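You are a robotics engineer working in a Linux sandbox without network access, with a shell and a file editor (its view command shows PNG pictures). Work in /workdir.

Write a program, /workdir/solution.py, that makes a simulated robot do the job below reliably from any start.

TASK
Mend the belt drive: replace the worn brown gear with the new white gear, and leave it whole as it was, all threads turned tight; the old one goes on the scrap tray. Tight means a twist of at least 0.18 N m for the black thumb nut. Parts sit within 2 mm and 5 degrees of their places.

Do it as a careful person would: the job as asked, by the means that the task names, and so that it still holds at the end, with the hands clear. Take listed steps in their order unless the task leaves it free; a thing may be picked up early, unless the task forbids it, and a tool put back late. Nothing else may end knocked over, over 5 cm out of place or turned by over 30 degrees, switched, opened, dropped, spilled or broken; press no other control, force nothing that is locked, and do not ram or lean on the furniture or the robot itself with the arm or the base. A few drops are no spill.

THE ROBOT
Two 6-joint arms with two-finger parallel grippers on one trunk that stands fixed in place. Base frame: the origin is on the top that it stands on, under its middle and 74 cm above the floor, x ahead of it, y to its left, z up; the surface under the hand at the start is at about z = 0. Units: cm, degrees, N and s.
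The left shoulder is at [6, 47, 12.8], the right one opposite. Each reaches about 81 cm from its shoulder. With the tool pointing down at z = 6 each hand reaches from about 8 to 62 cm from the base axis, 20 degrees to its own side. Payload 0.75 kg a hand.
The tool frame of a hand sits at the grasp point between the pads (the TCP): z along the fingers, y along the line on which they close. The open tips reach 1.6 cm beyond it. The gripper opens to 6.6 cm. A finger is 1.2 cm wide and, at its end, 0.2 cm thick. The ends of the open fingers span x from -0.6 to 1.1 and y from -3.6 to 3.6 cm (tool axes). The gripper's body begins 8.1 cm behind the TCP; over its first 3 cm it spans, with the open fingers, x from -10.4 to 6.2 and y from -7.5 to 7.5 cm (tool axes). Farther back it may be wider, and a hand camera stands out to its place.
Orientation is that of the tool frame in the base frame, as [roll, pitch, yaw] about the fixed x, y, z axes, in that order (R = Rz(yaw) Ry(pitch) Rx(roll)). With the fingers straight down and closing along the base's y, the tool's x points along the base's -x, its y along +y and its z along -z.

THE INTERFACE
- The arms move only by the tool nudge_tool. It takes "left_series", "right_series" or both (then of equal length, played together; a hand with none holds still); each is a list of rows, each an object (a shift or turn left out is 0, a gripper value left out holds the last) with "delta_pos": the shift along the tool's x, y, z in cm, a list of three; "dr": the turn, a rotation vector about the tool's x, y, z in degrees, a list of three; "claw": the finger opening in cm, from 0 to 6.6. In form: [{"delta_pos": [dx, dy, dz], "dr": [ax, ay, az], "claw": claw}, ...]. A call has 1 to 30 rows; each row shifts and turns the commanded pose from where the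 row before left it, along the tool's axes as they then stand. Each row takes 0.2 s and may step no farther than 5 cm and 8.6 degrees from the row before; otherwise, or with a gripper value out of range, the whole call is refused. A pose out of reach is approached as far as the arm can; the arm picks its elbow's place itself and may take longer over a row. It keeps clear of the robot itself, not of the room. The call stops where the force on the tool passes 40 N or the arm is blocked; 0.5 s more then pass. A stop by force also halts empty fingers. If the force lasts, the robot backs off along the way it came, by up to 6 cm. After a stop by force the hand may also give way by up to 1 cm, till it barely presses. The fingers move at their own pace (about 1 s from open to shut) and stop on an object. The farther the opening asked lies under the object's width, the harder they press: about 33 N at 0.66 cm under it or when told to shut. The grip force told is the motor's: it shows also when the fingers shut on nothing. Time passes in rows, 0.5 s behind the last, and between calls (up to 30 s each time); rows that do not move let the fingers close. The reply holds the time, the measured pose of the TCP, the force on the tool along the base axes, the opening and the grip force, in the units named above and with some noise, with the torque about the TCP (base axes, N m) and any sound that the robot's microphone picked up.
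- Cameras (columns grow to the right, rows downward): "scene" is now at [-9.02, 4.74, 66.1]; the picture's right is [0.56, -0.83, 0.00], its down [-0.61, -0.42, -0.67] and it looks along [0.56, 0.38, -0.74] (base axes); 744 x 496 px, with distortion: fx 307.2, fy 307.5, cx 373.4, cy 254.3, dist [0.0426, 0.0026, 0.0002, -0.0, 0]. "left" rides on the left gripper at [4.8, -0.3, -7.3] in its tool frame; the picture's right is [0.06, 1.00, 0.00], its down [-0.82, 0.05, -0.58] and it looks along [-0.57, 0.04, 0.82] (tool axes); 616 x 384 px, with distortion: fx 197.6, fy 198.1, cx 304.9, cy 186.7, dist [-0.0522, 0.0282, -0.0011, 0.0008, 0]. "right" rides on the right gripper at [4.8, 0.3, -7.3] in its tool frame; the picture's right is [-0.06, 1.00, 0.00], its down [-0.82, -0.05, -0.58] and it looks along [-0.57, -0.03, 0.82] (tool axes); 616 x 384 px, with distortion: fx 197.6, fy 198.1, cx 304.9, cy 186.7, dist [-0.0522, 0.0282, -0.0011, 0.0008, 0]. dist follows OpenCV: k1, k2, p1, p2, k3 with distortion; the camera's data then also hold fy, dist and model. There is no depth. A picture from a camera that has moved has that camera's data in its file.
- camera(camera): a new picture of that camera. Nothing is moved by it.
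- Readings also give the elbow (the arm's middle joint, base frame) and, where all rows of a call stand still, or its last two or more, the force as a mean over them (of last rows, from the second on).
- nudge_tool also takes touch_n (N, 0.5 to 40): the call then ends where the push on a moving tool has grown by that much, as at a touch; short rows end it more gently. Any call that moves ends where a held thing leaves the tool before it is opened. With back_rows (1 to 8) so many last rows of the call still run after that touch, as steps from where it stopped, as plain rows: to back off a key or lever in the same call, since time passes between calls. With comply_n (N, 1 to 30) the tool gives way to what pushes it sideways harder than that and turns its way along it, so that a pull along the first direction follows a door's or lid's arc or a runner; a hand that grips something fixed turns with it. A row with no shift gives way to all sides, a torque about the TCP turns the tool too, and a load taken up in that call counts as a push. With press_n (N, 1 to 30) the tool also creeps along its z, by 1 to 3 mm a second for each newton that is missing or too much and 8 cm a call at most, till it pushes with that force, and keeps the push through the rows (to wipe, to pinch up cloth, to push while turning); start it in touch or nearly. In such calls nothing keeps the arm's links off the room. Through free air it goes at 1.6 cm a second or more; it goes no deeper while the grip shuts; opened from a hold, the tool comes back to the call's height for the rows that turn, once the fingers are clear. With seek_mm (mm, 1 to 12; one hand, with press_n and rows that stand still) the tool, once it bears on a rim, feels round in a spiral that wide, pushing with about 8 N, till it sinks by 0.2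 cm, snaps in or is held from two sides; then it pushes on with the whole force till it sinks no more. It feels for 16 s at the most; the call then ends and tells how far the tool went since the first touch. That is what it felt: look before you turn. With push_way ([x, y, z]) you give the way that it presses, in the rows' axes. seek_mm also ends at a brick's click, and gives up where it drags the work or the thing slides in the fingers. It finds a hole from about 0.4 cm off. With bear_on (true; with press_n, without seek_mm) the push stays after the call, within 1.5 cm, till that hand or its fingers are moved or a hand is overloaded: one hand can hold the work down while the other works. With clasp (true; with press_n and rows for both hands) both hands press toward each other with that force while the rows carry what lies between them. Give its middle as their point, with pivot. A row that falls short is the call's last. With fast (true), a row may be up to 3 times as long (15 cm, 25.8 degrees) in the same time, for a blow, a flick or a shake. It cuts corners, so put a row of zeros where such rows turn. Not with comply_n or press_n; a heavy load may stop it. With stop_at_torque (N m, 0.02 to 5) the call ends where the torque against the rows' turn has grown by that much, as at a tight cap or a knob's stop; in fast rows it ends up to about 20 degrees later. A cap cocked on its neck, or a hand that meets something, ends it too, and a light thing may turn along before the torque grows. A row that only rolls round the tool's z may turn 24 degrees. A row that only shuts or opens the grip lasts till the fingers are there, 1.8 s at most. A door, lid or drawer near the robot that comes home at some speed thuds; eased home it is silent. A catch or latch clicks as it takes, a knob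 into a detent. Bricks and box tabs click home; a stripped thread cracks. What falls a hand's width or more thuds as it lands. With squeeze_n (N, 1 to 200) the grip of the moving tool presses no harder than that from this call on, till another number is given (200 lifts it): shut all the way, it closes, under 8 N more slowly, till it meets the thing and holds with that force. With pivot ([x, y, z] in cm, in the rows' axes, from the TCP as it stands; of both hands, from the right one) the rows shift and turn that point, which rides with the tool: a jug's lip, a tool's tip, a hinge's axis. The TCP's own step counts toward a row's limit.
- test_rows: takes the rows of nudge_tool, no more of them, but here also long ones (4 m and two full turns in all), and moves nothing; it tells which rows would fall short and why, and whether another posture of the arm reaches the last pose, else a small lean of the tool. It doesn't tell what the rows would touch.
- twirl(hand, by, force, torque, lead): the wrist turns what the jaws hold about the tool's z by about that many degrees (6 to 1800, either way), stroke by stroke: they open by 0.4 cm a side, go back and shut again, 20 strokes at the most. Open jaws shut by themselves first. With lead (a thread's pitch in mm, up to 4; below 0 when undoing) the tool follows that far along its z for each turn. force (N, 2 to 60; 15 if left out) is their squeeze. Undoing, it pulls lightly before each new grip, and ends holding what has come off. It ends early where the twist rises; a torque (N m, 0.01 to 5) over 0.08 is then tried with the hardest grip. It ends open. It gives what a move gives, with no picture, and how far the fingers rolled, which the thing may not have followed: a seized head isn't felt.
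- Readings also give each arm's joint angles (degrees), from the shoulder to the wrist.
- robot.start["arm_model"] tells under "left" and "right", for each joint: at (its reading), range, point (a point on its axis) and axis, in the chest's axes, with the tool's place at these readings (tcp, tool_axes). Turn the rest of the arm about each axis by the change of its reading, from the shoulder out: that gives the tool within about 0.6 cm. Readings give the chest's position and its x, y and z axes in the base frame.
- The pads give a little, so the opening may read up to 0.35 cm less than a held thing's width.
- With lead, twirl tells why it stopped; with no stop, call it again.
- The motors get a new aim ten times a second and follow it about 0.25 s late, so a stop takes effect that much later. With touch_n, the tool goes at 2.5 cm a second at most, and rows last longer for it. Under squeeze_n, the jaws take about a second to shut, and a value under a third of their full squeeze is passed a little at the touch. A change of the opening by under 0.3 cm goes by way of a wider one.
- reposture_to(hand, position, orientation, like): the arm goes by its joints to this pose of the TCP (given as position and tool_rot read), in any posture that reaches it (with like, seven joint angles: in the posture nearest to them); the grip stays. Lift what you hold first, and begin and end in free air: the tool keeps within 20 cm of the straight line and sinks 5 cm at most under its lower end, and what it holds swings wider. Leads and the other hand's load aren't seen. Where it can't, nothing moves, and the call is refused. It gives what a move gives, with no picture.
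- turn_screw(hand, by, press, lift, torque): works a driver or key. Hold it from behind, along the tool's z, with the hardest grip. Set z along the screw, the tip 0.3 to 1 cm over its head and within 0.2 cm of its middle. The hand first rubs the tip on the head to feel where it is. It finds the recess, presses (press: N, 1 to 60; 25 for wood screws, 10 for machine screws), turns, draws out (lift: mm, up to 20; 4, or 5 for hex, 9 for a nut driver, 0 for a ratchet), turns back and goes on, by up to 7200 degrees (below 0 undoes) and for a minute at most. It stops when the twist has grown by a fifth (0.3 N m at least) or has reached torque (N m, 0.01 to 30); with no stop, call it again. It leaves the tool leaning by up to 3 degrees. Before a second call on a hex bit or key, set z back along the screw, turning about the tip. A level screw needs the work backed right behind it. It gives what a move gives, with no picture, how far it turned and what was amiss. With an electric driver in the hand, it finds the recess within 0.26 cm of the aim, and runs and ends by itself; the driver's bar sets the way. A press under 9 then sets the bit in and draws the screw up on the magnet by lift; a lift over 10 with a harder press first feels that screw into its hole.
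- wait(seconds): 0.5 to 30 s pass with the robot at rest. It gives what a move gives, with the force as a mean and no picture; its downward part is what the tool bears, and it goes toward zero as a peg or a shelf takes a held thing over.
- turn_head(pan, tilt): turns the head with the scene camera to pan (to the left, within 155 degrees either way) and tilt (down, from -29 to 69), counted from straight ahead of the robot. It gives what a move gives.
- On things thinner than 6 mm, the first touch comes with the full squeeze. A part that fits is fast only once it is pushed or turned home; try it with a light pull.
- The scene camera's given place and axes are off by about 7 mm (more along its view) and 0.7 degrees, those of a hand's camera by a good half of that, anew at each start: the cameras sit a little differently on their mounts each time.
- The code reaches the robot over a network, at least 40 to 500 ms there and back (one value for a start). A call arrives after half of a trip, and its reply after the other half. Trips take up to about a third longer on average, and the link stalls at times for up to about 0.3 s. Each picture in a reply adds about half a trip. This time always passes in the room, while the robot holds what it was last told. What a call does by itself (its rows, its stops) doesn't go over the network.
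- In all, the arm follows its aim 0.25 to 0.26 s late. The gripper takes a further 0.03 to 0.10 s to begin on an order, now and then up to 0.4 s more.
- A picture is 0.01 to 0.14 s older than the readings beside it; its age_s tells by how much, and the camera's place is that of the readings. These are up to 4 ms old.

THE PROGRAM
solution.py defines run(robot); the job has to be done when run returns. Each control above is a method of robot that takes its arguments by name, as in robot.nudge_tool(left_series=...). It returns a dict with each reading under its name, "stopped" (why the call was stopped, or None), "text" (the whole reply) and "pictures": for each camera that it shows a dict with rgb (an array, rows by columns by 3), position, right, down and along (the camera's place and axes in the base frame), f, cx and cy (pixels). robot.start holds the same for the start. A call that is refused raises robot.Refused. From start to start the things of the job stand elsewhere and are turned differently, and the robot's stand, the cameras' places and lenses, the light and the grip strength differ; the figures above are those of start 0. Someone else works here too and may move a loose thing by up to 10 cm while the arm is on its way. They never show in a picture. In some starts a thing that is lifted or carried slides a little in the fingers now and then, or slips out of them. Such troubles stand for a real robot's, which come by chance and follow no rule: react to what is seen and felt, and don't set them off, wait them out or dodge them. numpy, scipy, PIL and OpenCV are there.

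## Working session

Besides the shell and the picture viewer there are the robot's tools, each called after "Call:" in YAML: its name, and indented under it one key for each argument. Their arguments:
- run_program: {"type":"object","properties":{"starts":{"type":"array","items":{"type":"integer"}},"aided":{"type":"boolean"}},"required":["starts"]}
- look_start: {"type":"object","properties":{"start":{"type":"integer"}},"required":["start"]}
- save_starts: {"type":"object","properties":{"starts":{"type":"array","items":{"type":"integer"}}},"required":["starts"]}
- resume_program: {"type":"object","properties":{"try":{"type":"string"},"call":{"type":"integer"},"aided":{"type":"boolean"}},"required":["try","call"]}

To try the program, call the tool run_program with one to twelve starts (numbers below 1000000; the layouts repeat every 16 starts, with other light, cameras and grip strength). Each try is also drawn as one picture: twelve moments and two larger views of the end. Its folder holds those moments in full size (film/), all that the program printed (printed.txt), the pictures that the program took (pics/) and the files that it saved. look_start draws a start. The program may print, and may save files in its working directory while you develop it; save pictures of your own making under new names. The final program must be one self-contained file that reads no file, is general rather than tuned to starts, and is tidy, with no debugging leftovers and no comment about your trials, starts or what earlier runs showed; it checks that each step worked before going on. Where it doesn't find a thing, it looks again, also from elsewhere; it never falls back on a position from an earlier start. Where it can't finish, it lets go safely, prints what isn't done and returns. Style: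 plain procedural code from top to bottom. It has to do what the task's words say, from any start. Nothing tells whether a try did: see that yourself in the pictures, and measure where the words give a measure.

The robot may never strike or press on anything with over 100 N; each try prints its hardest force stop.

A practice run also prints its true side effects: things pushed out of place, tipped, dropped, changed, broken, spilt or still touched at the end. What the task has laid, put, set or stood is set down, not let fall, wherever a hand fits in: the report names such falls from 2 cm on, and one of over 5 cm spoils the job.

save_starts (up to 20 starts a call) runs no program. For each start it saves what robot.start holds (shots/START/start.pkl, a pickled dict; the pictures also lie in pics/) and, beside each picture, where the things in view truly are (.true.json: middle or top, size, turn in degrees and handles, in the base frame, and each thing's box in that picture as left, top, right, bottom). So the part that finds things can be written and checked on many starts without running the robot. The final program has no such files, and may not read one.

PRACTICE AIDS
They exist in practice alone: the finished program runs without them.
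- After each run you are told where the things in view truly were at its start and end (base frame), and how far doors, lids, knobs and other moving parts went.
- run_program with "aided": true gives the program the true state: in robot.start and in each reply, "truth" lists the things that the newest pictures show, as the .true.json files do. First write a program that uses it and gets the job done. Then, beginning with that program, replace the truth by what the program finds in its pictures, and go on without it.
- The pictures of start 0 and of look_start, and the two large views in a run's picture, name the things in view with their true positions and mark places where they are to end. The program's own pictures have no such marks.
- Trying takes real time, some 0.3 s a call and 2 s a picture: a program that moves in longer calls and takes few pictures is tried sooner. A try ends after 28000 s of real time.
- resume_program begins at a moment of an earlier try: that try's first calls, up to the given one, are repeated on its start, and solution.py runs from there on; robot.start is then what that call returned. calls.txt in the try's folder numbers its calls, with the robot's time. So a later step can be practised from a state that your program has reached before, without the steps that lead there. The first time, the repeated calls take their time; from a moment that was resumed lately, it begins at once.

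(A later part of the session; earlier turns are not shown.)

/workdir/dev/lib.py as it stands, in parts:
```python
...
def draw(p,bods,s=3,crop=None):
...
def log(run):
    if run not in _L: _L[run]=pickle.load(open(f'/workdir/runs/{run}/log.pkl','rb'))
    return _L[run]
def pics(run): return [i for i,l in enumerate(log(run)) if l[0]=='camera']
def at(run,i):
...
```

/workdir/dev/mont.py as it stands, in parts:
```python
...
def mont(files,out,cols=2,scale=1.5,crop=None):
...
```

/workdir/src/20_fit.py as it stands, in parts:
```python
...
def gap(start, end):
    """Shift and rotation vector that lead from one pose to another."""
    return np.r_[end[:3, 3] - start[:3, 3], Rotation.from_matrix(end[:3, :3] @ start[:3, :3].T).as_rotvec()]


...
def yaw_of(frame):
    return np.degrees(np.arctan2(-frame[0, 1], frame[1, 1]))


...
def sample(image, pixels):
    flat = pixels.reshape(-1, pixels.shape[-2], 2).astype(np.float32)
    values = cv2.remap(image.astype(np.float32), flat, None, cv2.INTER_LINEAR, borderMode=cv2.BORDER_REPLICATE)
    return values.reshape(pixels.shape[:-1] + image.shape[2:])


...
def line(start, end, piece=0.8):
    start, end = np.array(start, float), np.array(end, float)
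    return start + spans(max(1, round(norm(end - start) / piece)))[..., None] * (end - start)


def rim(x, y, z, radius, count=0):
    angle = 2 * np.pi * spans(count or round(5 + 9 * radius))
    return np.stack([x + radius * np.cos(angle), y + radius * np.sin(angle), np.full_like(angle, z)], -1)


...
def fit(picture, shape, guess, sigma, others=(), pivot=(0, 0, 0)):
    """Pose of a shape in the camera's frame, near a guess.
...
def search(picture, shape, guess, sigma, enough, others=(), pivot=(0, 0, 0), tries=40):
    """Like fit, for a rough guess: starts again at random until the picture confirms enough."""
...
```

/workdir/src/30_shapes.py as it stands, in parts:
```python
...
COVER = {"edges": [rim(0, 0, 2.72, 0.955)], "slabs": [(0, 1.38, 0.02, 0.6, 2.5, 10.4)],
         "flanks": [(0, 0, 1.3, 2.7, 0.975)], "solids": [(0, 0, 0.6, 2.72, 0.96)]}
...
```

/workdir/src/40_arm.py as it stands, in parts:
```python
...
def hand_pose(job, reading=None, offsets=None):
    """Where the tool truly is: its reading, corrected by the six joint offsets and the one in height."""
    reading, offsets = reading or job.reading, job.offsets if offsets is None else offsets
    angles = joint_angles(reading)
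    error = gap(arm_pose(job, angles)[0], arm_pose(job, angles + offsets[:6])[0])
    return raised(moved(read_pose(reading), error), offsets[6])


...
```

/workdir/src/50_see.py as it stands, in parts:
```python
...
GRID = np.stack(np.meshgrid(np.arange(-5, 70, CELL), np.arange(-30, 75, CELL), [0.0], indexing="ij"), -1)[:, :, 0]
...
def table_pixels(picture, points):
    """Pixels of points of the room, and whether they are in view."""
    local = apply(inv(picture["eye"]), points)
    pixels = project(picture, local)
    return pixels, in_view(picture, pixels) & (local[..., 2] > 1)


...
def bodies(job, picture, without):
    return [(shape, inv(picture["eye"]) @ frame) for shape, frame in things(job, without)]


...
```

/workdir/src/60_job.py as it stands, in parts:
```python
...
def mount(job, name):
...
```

```bash
cd /workdir; grep -v -E 'settle|offsets| grip | rolled | released ' runs/008_start11/say.txt | cut -c1-150 | head -150
```

```text
3 spot_drive 0.8
7 mount 0.88 [ 0.61  0.55 -0.56] [-0.2  0.3 -0. ]
9 spot_drive 0.63
9 sight 0.6 [ 0.3  -0.05  0.13] [-2.3  0.2  1. ]
11 sight 0.56 [ 0.01 -0.01 -0.09] [0.1 0.2 0. ]
13 sight 0.56 [-0.06 -0.06  0.1 ] [ 0.1 -0.2  0. ]
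15 sight 0.6 [-0.02 -0.   -0.03] [0.1 0.1 0.1]
17 sight 0.58 [ 0.02  0.01 -0.02] [0.2 0.3 0.1]
19 sight 0.63 [0.02 0.03 0.04] [-0.2 -0.1 -0. ]
19 ===== find_part tray 29.9
25 locate tray 0.74 0.99 [-0.25  0.09 -0.08] [ 0.8 -0.2 -2.9]
25 ===== find_part white gear 36.7
35 locate white gear 0.83 0.98 [ 0.11 -0.17  0.06] [ 0. -0. -0.]
35 ===== lay_aside first nut 48.3
36 roomiest first nut 0.44 roll 32.57 lean 0.0 0
40 sight 0.62 [-0.01 -0.02 -0.01] [-0.   0.1 -0.1]
40 locate first nut 0.69 0.93 [0.01 0.01 0.  ] [-0.1 -0.3  0. ]
44 locate first nut 0.74 1.0 [ 0.07  0.05 -0.02] [0.1 1.1 0. ]
48 pull 66.2 [ 0.06  8.77 11.43] [-0.2 -0.1] q6 158.2 F [1.2, 0.4, -10.9] [-0.05, 0.13, -0.01] w 2.41 32.4
52 locate first nut 0.77 1.0 [0.06 0.04 0.06] [ 0.6  1.2 -0. ]
58 pull 81.2 [ 0.09  8.74 11.49] [ 0.1 -0.2] q6 159.1 F [-4.5, 2.8, -16.9] [-0.3, -0.22, -0.02] w 2.44 33.2
62 locate first nut 0.73 0.99 [0.04 0.02 0.12] [0.7 1.2 0. ]
71 pull 98.1 [-0.    8.86 11.6 ] [-0.1  0.1] q6 158.7 F [-2.5, 0.9, -14.5] [0.04, -0.4, -0.08] w 2.42 33.2
75 locate first nut 0.73 1.0 [0.05 0.02 0.06] [0.5 1.4 0. ]
80 pull 112.2 [ 0.01  8.87 11.59] [-0.   0.1] q6 158.7 F [-2.7, 2.9, -12.4] [-0.2, -0.07, -0.06] w 2.39 33.1
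84 locate first nut 0.7 1.0 [0.05 0.03 0.1 ] [ 0.5  1.4 -0. ]
88 pull 125.4 [ 0.02  8.86 11.62] [0.3 0. ] q6 158.5 F [-0.6, -0.3, -16.9] [-0.02, -0.41, -0.09] w 2.44 33.0
92 locate first nut 0.76 1.0 [0.07 0.01 0.12] [ 0.6  0.8 -0. ]
98 pull 140.4 [-0.04  8.94 11.66] [-0.4  0.3] q6 159.1 F [-3.2, 1.6, -14.3] [-0.15, -0.32, -0.06] w 2.4 33.4
102 locate first nut 0.75 1.0 [0.06 0.03 0.08] [0.  1.1 0. ]
108 pull 154.5 [ 0.06  8.88 12.08] [-0.3  0. ] q6 158.8 F [-1.9, 0.5, -7.6] [-0.2, -0.13, 0.03] w 2.4 33.4
109 lifted 156.2 [ 0.12  8.85 14.17] [-0.3  0. ] q6 158.9 F [0.6, -1.5, -6.7] [-0.18, -0.17, 0.02] w 2.4 32.9
110 locate first nut 0.74 0.82 [ 0.06 -0.07  0.02] [ 0.5  0.4 -0. ]
110 hold [ 0.09 -0.    1.98] [0.64 0.03] 0.0
110 free_place first nut [40. 37.] -0.25 6.16
110 roomiest first nut 1.04 roll 0.0 lean 0.64 0
114 locate first nut 0.72 0.94 [-0. -0.  0.] [-0.2  0.1 -0. ]
114 hold [ 0.09 -0.01  1.98] [0.63 0.25] 0.0
116   lower [-0.   -0.09  0.04] [1.7, -0.1, 4.2] [0.05, 0.28, 0.01]
117   lower [-0.03 -0.09 -0.01] [4.7, -1.8, 11.6] [-0.05, 0.28, 0.02]
121 locate first nut 0.62 0.95 [-0.03 -0.09  0.01] [ 0.   0.3 -0. ]
121 ===== lay_aside second nut 172.2
122 roomiest second nut 0.44 roll 49.27 lean 0.0 0
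127 sight 0.55 [-0.03 -0.03 -0.03] [ 0.   0.  -0.1]
127 locate second nut 0.69 0.89 [0.02 0.04 0.01] [-0.  -0.2  0. ]
131 locate second nut 0.7 1.0 [0.06 0.02 0.03] [ 0.5  0.9 -0. ]
135 pull 191.8 [ 0.01 -8.68 11.21] [-0.3  0.5] q6 158.6 F [-14.4, 17.1, -15.7] [-0.27, -0.2, -0.01] w 2.43 33.2
139 locate second nut 0.71 1.0 [0.05 0.04 0.07] [ 0.6  1.  -0. ]
148 pull 209.1 [ 0.03 -8.81 11.19] [-0.2  0.3] q6 158.6 F [-8.7, 10.7, -16.8] [-0.12, -0.29, -0.07] w 2.37 32.8
152 locate second nut 0.74 1.0 [0.05 0.03 0.09] [0.7 1.2 0. ]
159 pull 224.6 [ 0.04 -8.78 11.69] [-0.  0.] q6 159.0 F [-14.5, 17.3, -19.9] [-0.32, -0.12, -0.04] w 2.43 33.2
163 locate second nut 0.75 1.0 [0.01 0.06 0.1 ] [ 0.6  1.4 -0. ]
169 pull 238.5 [ 0.03 -8.76 11.84] [-0.4  0.2] q6 158.6 F [-9.8, 11.3, -13.9] [-0.13, -0.27, -0.05] w 2.44 33.1
173 locate second nut 0.75 1.0 [0.04 0.02 0.05] [0.5 1.3 0. ]
177 pull 251.4 [ 0.01 -8.75 11.46] [-0.3  0.3] q6 158.4 F [-6.7, 8.7, -13.6] [-0.06, -0.02, -0.02] w 2.36 32.9
181 locate second nut 0.74 1.0 [0.05 0.04 0.12] [ 0.5  0.6 -0. ]
192 pull 270.6 [ 0.03 -8.79 11.79] [-0.1 -0.2] q6 158.7 F [-3.6, 5.2, -12.5] [-0.13, -0.21, -0.07] w 2.43 32.7
196 locate second nut 0.76 1.0 [0.05 0.03 0.09] [ 0.4  1.  -0. ]
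207 pull 290.4 [ 0.02 -8.77 12.35] [-0.2  0. ] q6 159.0 F [-1.3, 2.7, -7.2] [-0.16, -0.26, -0.05] w 2.43 33.6
208 lifted 292.1 [ 0.08 -8.86 14.64] [-0.2 -0.1] q6 159.0 F [-2.8, 2.8, -7.2] [-0.17, -0.25, -0.01] w 2.43 32.8
209 locate second nut 0.74 0.97 [ 0.03 -0.08 -0.11] [ 0.6 -0.  -0. ]
209 hold [ 0.08 -0.    2.11] [0.52 0.23] 0.0
209 free_place second nut [28.  9.] -0.24 5.95
209 roomiest second nut 1.05 roll 0.01 lean 0.57 0
213 locate second nut 0.71 0.97 [ 0.   -0.02 -0.02] [-0.5  0.1 -0. ]
213 hold [ 0.06 -0.01  2.13] [0.88 0.55] 0.01
215   lower [0.09 0.11 0.41] [1.7, -2.4, 4.6] [0.27, 0.04, -0.06]
216   lower [-0.    0.03  0.09] [0.5, -1.2, 4.6] [0.28, 0.09, -0.08]
217   lower [ 0.01 -0.02  0.02] [0.6, -0.9, 8.5] [0.18, 0.2, 0.0]
221 locate second nut 0.62 0.95 [-0.01  0.01  0.01] [ 0.6  0.3 -0. ]
221 ===== lay_aside cover 310.3
222 roomiest cover 1.09 roll 43.27 lean 0.0 0
227 sight 0.54 [ 0.   -0.02  0.02] [ 0.  -0.1 -0. ]
227 locate cover 0.65 1.0 [-0.01  0.02 -0.  ] [ 0.1 -0.1  0. ]
232 lifted 324.9 [-0.   -1.44 13.9 ] [-0.7  0.3] q6 41.7 F [3.7, -3.5, -6.1] [-0.01, -0.05, 0.03] w 1.87 33.9
233 locate cover 0.68 0.93 [ 0.02 -0.    0.19] [0.  0.  0.1]
233 hold [-0.01 -0.    2.66] [-0.01 -0.01] -0.13
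233 free_place cover [26. 26.] -0.24 5.95
233 roomiest cover 1.11 roll 46.04 lean 0.02 0
237 locate cover 0.47 0.81 [ 0.   -0.01 -0.01] [ 0.1 -0.4 -0. ]
237 hold [-0.02 -0.01  2.67] [ 0.37 -0.11] -0.11
239   lower [-0.07  0.01  0.2 ] [0.8, -0.8, 3.6] [0.23, 0.15, -0.07]
240   lower [-0.06  0.04 -0.06] [-0.3, 0.8, 8.0] [-0.11, 0.16, 0.06]
241   lower [-0.01 -0.01 -0.09] [-1.7, 0.8, 18.9] [0.37, 0.27, -0.05]
245 locate cover 0.48 1.0 [ 0.04 -0.03 -0.1 ] [ 0.1 -0.2  0.2]
245 ===== lay_aside blue gear 339.5
246 roomiest blue gear 0.32 roll 0.0 lean 12.0 0
251 sight 0.69 [-0.01 -0.05  0.01] [0.1 0.  0. ]
251 locate blue gear 0.62 0.99 [ 0.03  0.02 -0.  ] [-0.2 -0.  -0. ]
263 lifted 361.0 [ 0.01 -3.36 12.96] [ 8.3 -8.2] q6 -1.1 F [0.8, -0.8, -8.0] [-0.23, -0.15, -0.02] w 2.09 32.6
264 locate blue gear 0.56 0.92 [ 0.03 -0.02 -0.04] [ 0.4  0.  -3.4]
264 hold [0.56 0.01 2.81] [-12.21  -0.3 ] 3.36
264 free_place blue gear [19.  4.] -0.24 6.06
264 roomiest blue gear 1.11 roll 3.38 lean 12.31 0
268 locate blue gear 0.59 0.91 [-0.   -0.02 -0.02] [-0.3  0.1 -0. ]
268 hold [0.54 0.   2.84] [-11.97  -0.07] 3.32
270   lower [-0.01 -0.05  0.32] [0.3, -1.8, 4.7] [0.25, 0.19, 0.06]
271   lower [-0.04  0.07  0.13] [0.4, -1.7, 4.8] [0.27, 0.16, 0.05]
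272   lower [-0.03 -0.07  0.03] [-0.2, -0.2, 8.8] [0.43, 0.06, -0.08]
273   lower [-0.02 -0.09  0.02] [-2.1, 4.1, 10.8] [0.31, -0.09, 0.02]
277 locate blue gear 0.6 0.96 [-0.09 -0.11 -0.02] [-0.3  0.   0. ]
277 ===== scrap brown gear 377.1
277 roomiest brown gear 1.06 roll 0.0 lean 36.0 0
282 sight 0.69 [-0.03 -0.08  0.02] [0.1 0.  0. ]
282 locate brown gear 0.6 0.92 [0.02 0.06 0.01] [ 0.   0.1 -0. ]
287 lifted 392.4 [-0.1   0.92 12.86] [ 25.1 -22. ] q6 -2.0 F [0.2, -0.8, -8.1] [-0.1, -0.21, -0.03] w 2.94 33.4
288 locate brown gear 0.63 0.56 [-0.02 -0.01  0.11] [0.  0.6 0. ]
288 hold [ 1.76 -0.02  2.41] [-34.03   0.38] -0.23
288 roomiest brown gear -0.53 roll 0.0 lean 36.44 0
292 locate brown gear 0.68 0.02 [ 0.02 -0.03 -0.01] [-0.2 -0.1 -0. ]
292 SETBACK brown gear it doesn't show between the fingers
292 ===== scrap brown gear 398.1
292 roomiest brown gear -0.53 roll 0.0 lean 36.44 0
293 locate brown gear 0.68 0.02 [ 0.02 -0.03 -0.01] [-0.3 -0.1 -0. ]
293 SETBACK brown gear it doesn't show between the fingers
293 ===== scrap brown gear 398.1
293 roomiest brown gear -0.53 roll 0.0 lean 36.44 0
294 locate brown gear 0.68 0.02 [ 0.02 -0.02 -0.01] [-0.2 -0.  -0. ]
294 SETBACK brown gear it doesn't show between the fingers
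294 ===== scrap brown gear 398.1
294 roomiest brown gear -0.53 roll 0.0 lean 36.44 0
295 locate brown gear 0.67 0.03 [ 0.02 -0.01 -0.01] [-0.1 -0.  -0. ]
295 SETBACK brown gear it doesn't show between the fingers
295 Traceback (most recent call last):
  File "solution.py", line 1099, in run
    _run(Wrap(robot))
    ~~~~^^^^^^^^^^^^^
  File "solution.py", line 1054, in run
    persist(job, step, name)
    ~~~~~~~^^^^^^^^^^^^^^^^^
  File "solution.py", line 1041, in persist
    return step(job, name)
  File "solution.py", line 1006, in scrap
    set_down(job, floor)
    ~~~~~~~~^^^^^^^^^^^^
  File "solution.py", line 930, in set_down
    measure_hold(job, look(job))
    ~~~~~~~~~~~~^^^^^^^^^^^^^^^^
  File "solution.py", line 853, in measure_hold
    raise RuntimeError("it doesn't show between the fingers")
RuntimeError: it doesn't show between the fingers
```

```bash
cd /workdir && cat dev/mont.py | head -20; python3 - <<'E'
import cv2,glob,numpy as np
R=['008_start0','008_start8','008_start11']
a=np.hstack([cv2.imread(sorted(glob.glob(f'runs/{r}/map_*.png'))[-1]) for r in R])
b=np.hstack([cv2.resize(cv2.imread(sorted(glob.glob(f'runs/{r}/pics/*left.png'))[-1]),(420,262)) for r in R])
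cv2.imwrite('tmp/v.png',np.vstack([a,b]))
E
```

```text
import sys,cv2,numpy as np
def mont(files,out,cols=2,scale=1.5,crop=None):
    ims=[]
    for f in files:
        im=cv2.imread(f) if isinstance(f,str) else f
        if crop: im=im[crop[1]:crop[3],crop[0]:crop[2]]
        im=cv2.resize(im,None,fx=scale,fy=scale,interpolation=cv2.INTER_CUBIC)
        if isinstance(f,str): cv2.putText(im,f.split('/')[-1],(3,14),0,0.5,(0,255,255),1)
        ims.append(im)
    h=max(i.shape[0] for i in ims);w=max(i.shape[1] for i in ims)
    rows=(len(ims)+cols-1)//cols
    W=np.zeros((rows*h,cols*w,3),np.uint8)
    for k,im in enumerate(ims):
        W[(k//cols)*h:(k//cols)*h+im.shape[0],(k%cols)*w:(k%cols)*w+im.shape[1]]=im
    cv2.imwrite(out,W)
if __name__=='__main__':
    out,cols,scale,crop=sys.argv[1:5]
    mont(sys.argv[5:],out,int(cols),float(scale),None if crop=='-' else [int(x) for x in crop.split(',')])
```

View /workdir/tmp/v.png

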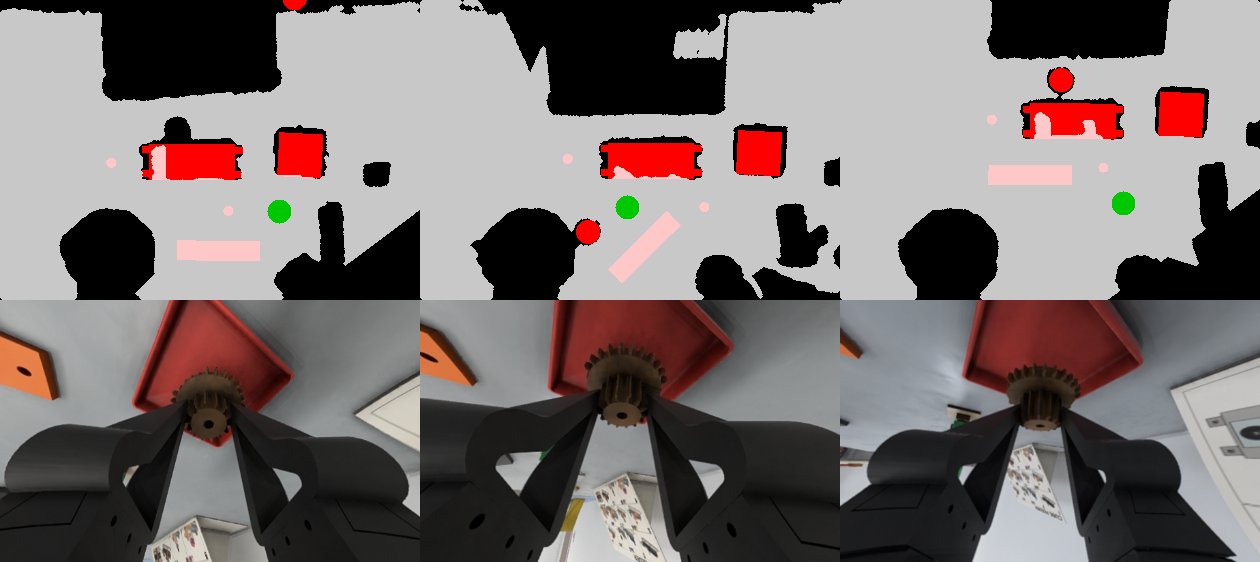

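```bash
cd /workdir && grep -E 'white|cover' runs/008_start0/say.txt runs/008_start8/say.txt | cut -c10-130; cat > tmp/a.py <<'E'
import sys;sys.path.insert(0,'dev')
from lib import *
ims=[]
for run in ('008_start0','008_start8','008_start11'):
    M=[]
    for i in pics(run):
        job,p=at(run,i)
        if job is None or 'fingers' not in p: continue
        logs=np.log(p['rgb'].astype(np.float32)+8);u,v=table_pixels(p,GRID[40:200:4,120:340:4]);m=np.median(sample(logs,u)[v],0) if v.any() else np.zeros(3)
        M.append((i,m.mean(),m[0]-m[1],m[2]-m[1]))
        if 'cover' in job.places and job.places['cover'][2,3]<1 and not job.held and hand_pose(job)[2,3]<8 and norm(gap(hand_pose(job),job.places['cover'])[:2])<1: ims.append(draw(p,[(COVER,inv(p['eye'])@job.places['cover'])],2,(100,60,520,230)));ims.append(draw(p,[],2,(100,60,520,230)))
    M=np.array(M);print(run,M[0],np.percentile(M[:,1:],[15,50,85],axis=0).T.round(3).tolist())
mont(ims,'tmp/v.png',2,.8)
E
python3 tmp/a.py
```

```text
start0/say.txt:23 ===== find_part white gear 28.4
start0/say.txt:28 locate white gear 0.22 0.83 [ 0.12 -0.07 -0.04] [ 0.4  0.1 -0. ]
start0/say.txt:28 locate white gear 0.28 0.71 [0.49 0.43 0.04] [ 0.1 -0.1  0. ]
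start0/say.txt:28 locate white gear 0.42 0.87 [0.56 0.7  0.01] [-0.  -0.1  0. ]
start0/say.txt:221 ===== lay_aside cover 289.5
start0/say.txt:222 roomiest cover 1.09 roll 42.49 lean 0.0 0
start0/say.txt:227 locate cover 0.66 1.0 [ 0. -0.  0.] [ 0.1  0.1 -0. ]
start0/say.txt:236 locate cover 0.68 0.91 [-0.06  0.   -0.03] [0.2 0.8 0.3]
start0/say.txt:236 free_place cover [ 7. 19.] -0.25 4.95
start0/say.txt:236 roomiest cover 1.13 roll 87.32 lean 0.78 0
start0/say.txt:240 locate cover 0.52 0.77 [-0.22  0.04  0.25] [1.6 0.1 0.4]
start0/say.txt:248 locate cover 0.59 1.0 [ 0.18 -0.2   0.1 ] [-0.1 -0.  -0.3]
start8/say.txt:23 ===== find_part white gear 30.1
start8/say.txt:28 locate white gear 0.87 0.99 [-0.12 -0.16  0.04] [-0.1  0.1 -0. ]
start8/say.txt:219 ===== lay_aside cover 304.0
start8/say.txt:220 roomiest cover 1.09 roll 52.97 lean 0.0 0
start8/say.txt:224 locate cover 0.65 1.0 [-0.02  0.   -0.  ] [0.2 0.4 0. ]
start8/say.txt:230 locate cover 0.63 0.96 [0.05 0.01 0.03] [0.3 2.1 0.2]
start8/say.txt:230 free_place cover [ 9. 18.] 45.0 6.07
start8/say.txt:230 roomiest cover 1.12 roll 129.1 lean 2.11 0
start8/say.txt:234 locate cover 0.45 0.93 [ 0.14  0.04 -0.13] [-0.7 -2.2 -0.4]
start8/say.txt:243 locate cover 0.53 1.0 [ 0.03 -0.21 -0.24] [-0.7 -0.9 -0.3]
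008_start0 [ 8.    5.   -0.02  0.  ] [[4.902, 4.99, 5.089], [-0.028, -0.018, 0.012], [-0.002, 0.004, 0.025]]
008_start8 [ 8.    4.97 -0.03  0.01] [[4.825, 4.944, 5.011], [-0.028, -0.019, -0.004], [0.0, 0.007, 0.015]]
008_start11 [ 9.    5.06 -0.05  0.05] [[4.869, 4.998, 5.096], [-0.054, -0.044, -0.023], [0.043, 0.049, 0.054]]
```

View /workdir/tmp/v.png

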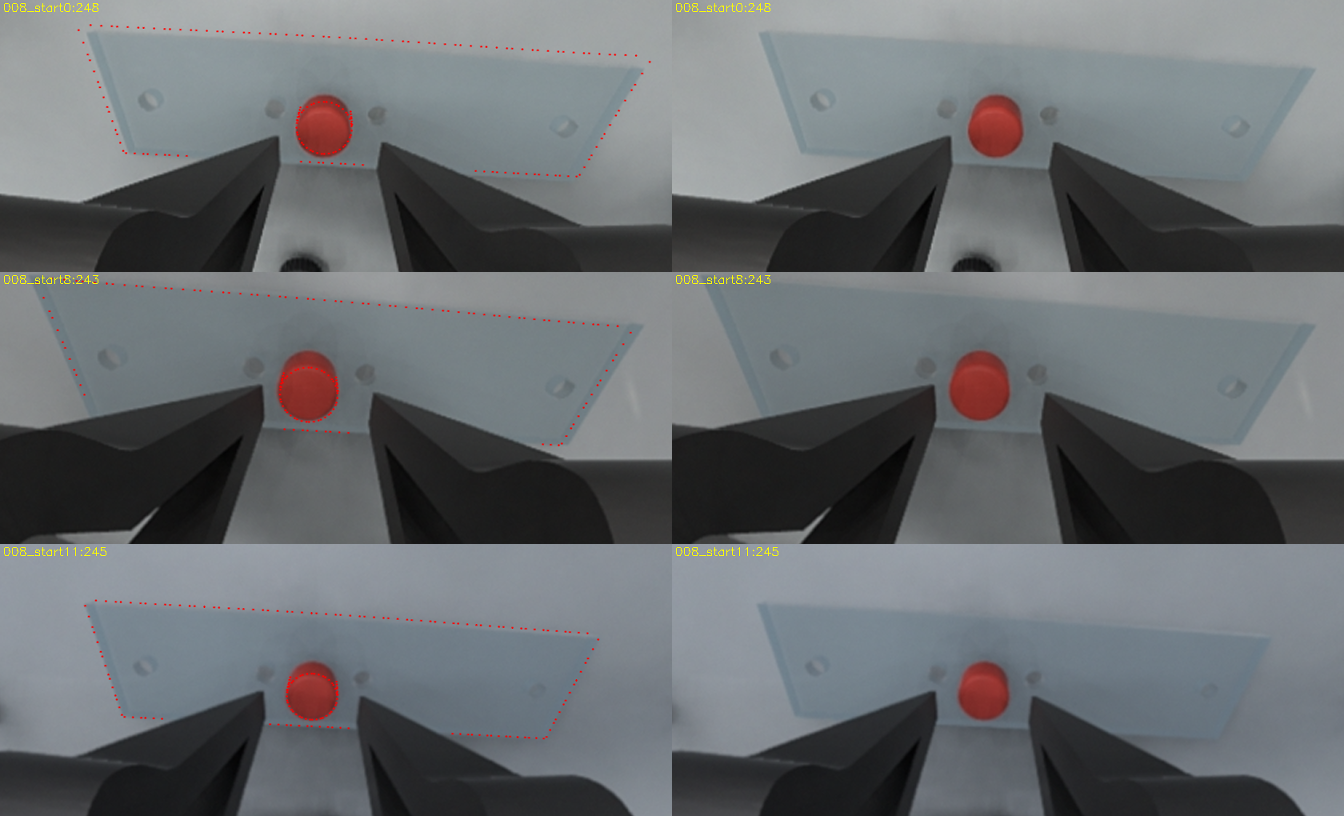

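```bash
cd /workdir && cat > tmp/a.py <<'E'
import sys;sys.path.insert(0,'dev')
from lib import *
S=[]
for run in ('008_start0','008_start8','008_start11'):
    for i in pics(run):
        j=log(run)[i][2].get('job')
        if not j or log(run)[i][1]['camera']!='left' or 'cover' not in j['places']: continue
        job,p=at(run,i);c=job.places['cover']
        if norm(gap(hand_pose(job),c)[:2])<1.5 and hand_pose(job)[2,3]-c[2,3]<9: S.append((job,p,c))
def cover(v):
    L,W,lo,hi,r,ra,kr,kt,kf=v
    e=[rim(0,0,kt,kr)]+[rim(0,1.38+y,z,r,6) for y in (-8.8,8.8) for z in (lo,hi)]+[rim(0,y,hi,ra,6) for y in (-2.12,2.12)]+[line((-W,1.38+y,lo),(W,1.38+y,lo),1) for y in (-L,L)]
    return {"edges":e,"slabs":[(0,1.38,lo,hi,W,L)],"flanks":[(0,0,1.3,2.7,kf)],"solids":[(0,0,.6,2.72,.94)]}
v=np.array([10.4,2.5,0.02,.6,.42,.42,.955,2.72,.975])
def ev(v,show=False):
    out=[]
    for job,p,c in S:
        f,a,_=search(p,cover(v),inv(p['eye'])@c,(.15,.1,.1,1,2,1),.9,bodies(job,p,['cover']),(0,0,2.2),4);out.append((f,a))
        if show: print(p['id'],job.held,round(a,2),(p['eye']@f)[:3,3],np.degrees((p['eye']@f)[:2,2]),(job.mount@f)[:3,3] if job.held else '',round(yaw_of(job.mount@f),2))
    return out
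out=ev(v,True)
for it in range(2):
  for k,d in enumerate([.06,.03,.05,.05,.04,.04,.015,0,.015]):
    if not d: continue
    sc=[np.mean([fit(p,cover(v+s*d*np.eye(9)[k]),f,(.03,.03,.03,.3,.5,.2),bodies(job,p,['cover']),(0,0,2.2))[1] for (job,p,c),(f,a) in zip(S,out)]) for s in (-2,-1,0,1,2)]
    v[k]+=(np.argmax(sc)-2)*d/(1+it)
  print(v.round(3).tolist(),max(sc))
out=ev(v,True)
mont([draw(p,[(cover(v),f)],3,(90,40,540,210)) for (job,p,c),(f,a) in list(zip(S,out))[-3:]],'tmp/v.png',1,1)
E
python3 tmp/a.py
```

```text
008_start0:227 None 0.55 [29.36 25.43  8.71] [ 0.12 -0.06]  0.35
008_start0:236 cover 0.57 [29.24 25.53 11.37] [ 0.75 -0.08] [0.05 0.01 2.89] -0.35
008_start0:240 cover 0.47 [ 6.96 18.76  3.62] [-0.66  0.11] [0.05 0.01 2.89] -0.33
008_start0:248 None 0.54 [ 7.18 18.8   0.1 ] [0.18 0.11]  -0.37
008_start8:224 None 0.54 [29.64 15.61  8.69] [ 0.35 -0.18]  -0.24
008_start8:230 cover 0.55 [29.64 15.6  11.05] [ 1.45 -0.47] [-0.04 -0.01  2.7 ] -0.12
008_start8:234 cover 0.4 [ 8.88 17.94  3.86] [-1.74 -0.68] [-0.04 -0.    2.69] -0.18
008_start8:243 None 0.44 [ 8.94 17.78 -0.01] [-0.03 -0.35]  0.2
008_start11:11 None 0.56 [39.66 15.09  8.84] [-1.45 -0.14]  -0.35
008_start11:227 None 0.53 [39.49 15.22  8.69] [ 0.12 -0.02]  -0.06
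008_start11:233 cover 0.52 [39.49 15.17 11.23] [ 0.87 -0.35] [-0.02  0.    2.67] -0.14
008_start11:237 cover 0.4 [25.91 26.05  3.66] [-0.39 -0.16] [-0.02 -0.01  2.68] -0.12
008_start11:245 None 0.4 [26.04 25.97 -0.09] [-0.37 -0.1 ]  0.03
[10.4, 2.5, 0.02, 0.6, 0.38, 0.38, 0.955, 2.72, 0.975] 0.5101672527293076
[10.4, 2.5, 0.02, 0.6, 0.38, 0.38, 0.955, 2.72, 0.975] 0.5101672527293076
008_start0:227 None 0.57 [29.36 25.43  8.7 ] [ 0.2  -0.04]  0.36
008_start0:236 cover 0.59 [29.23 25.53 11.37] [ 0.76 -0.08] [0.05 0.01 2.88] -0.34
008_start0:240 cover 0.48 [ 6.96 18.76  3.63] [-0.86  0.12] [0.05 0.02 2.88] -0.31
008_start0:248 None 0.57 [ 7.17 18.8   0.1 ] [0.1 0.1]  -0.37
008_start8:224 None 0.55 [29.63 15.61  8.68] [ 0.42 -0.19]  -0.24
008_start8:230 cover 0.55 [29.65 15.61 11.07] [ 0.68 -0.42] [-0.04 -0.    2.68] -0.13
008_start8:234 cover 0.41 [ 8.89 17.94  3.87] [-1.98 -0.91] [-0.05 -0.    2.68] -0.12
008_start8:243 None 0.46 [ 8.92 17.77 -0.  ] [ 0.05 -0.17]  0.78
008_start11:11 None 0.56 [39.67 15.09  8.83] [-1.55 -0.1 ]  -0.31
008_start11:227 None 0.55 [39.49 15.22  8.68] [-0.05 -0.02]  -0.07
008_start11:233 cover 0.53 [39.5  15.17 11.23] [ 0.79 -0.37] [-0.02 -0.    2.67] -0.14
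008_start11:237 cover 0.42 [25.91 26.06  3.66] [-0.44 -0.11] [-0.02 -0.01  2.68] -0.12
008_start11:245 None 0.42 [26.03 25.97 -0.08] [-0.39 -0.1 ]  0.04
```

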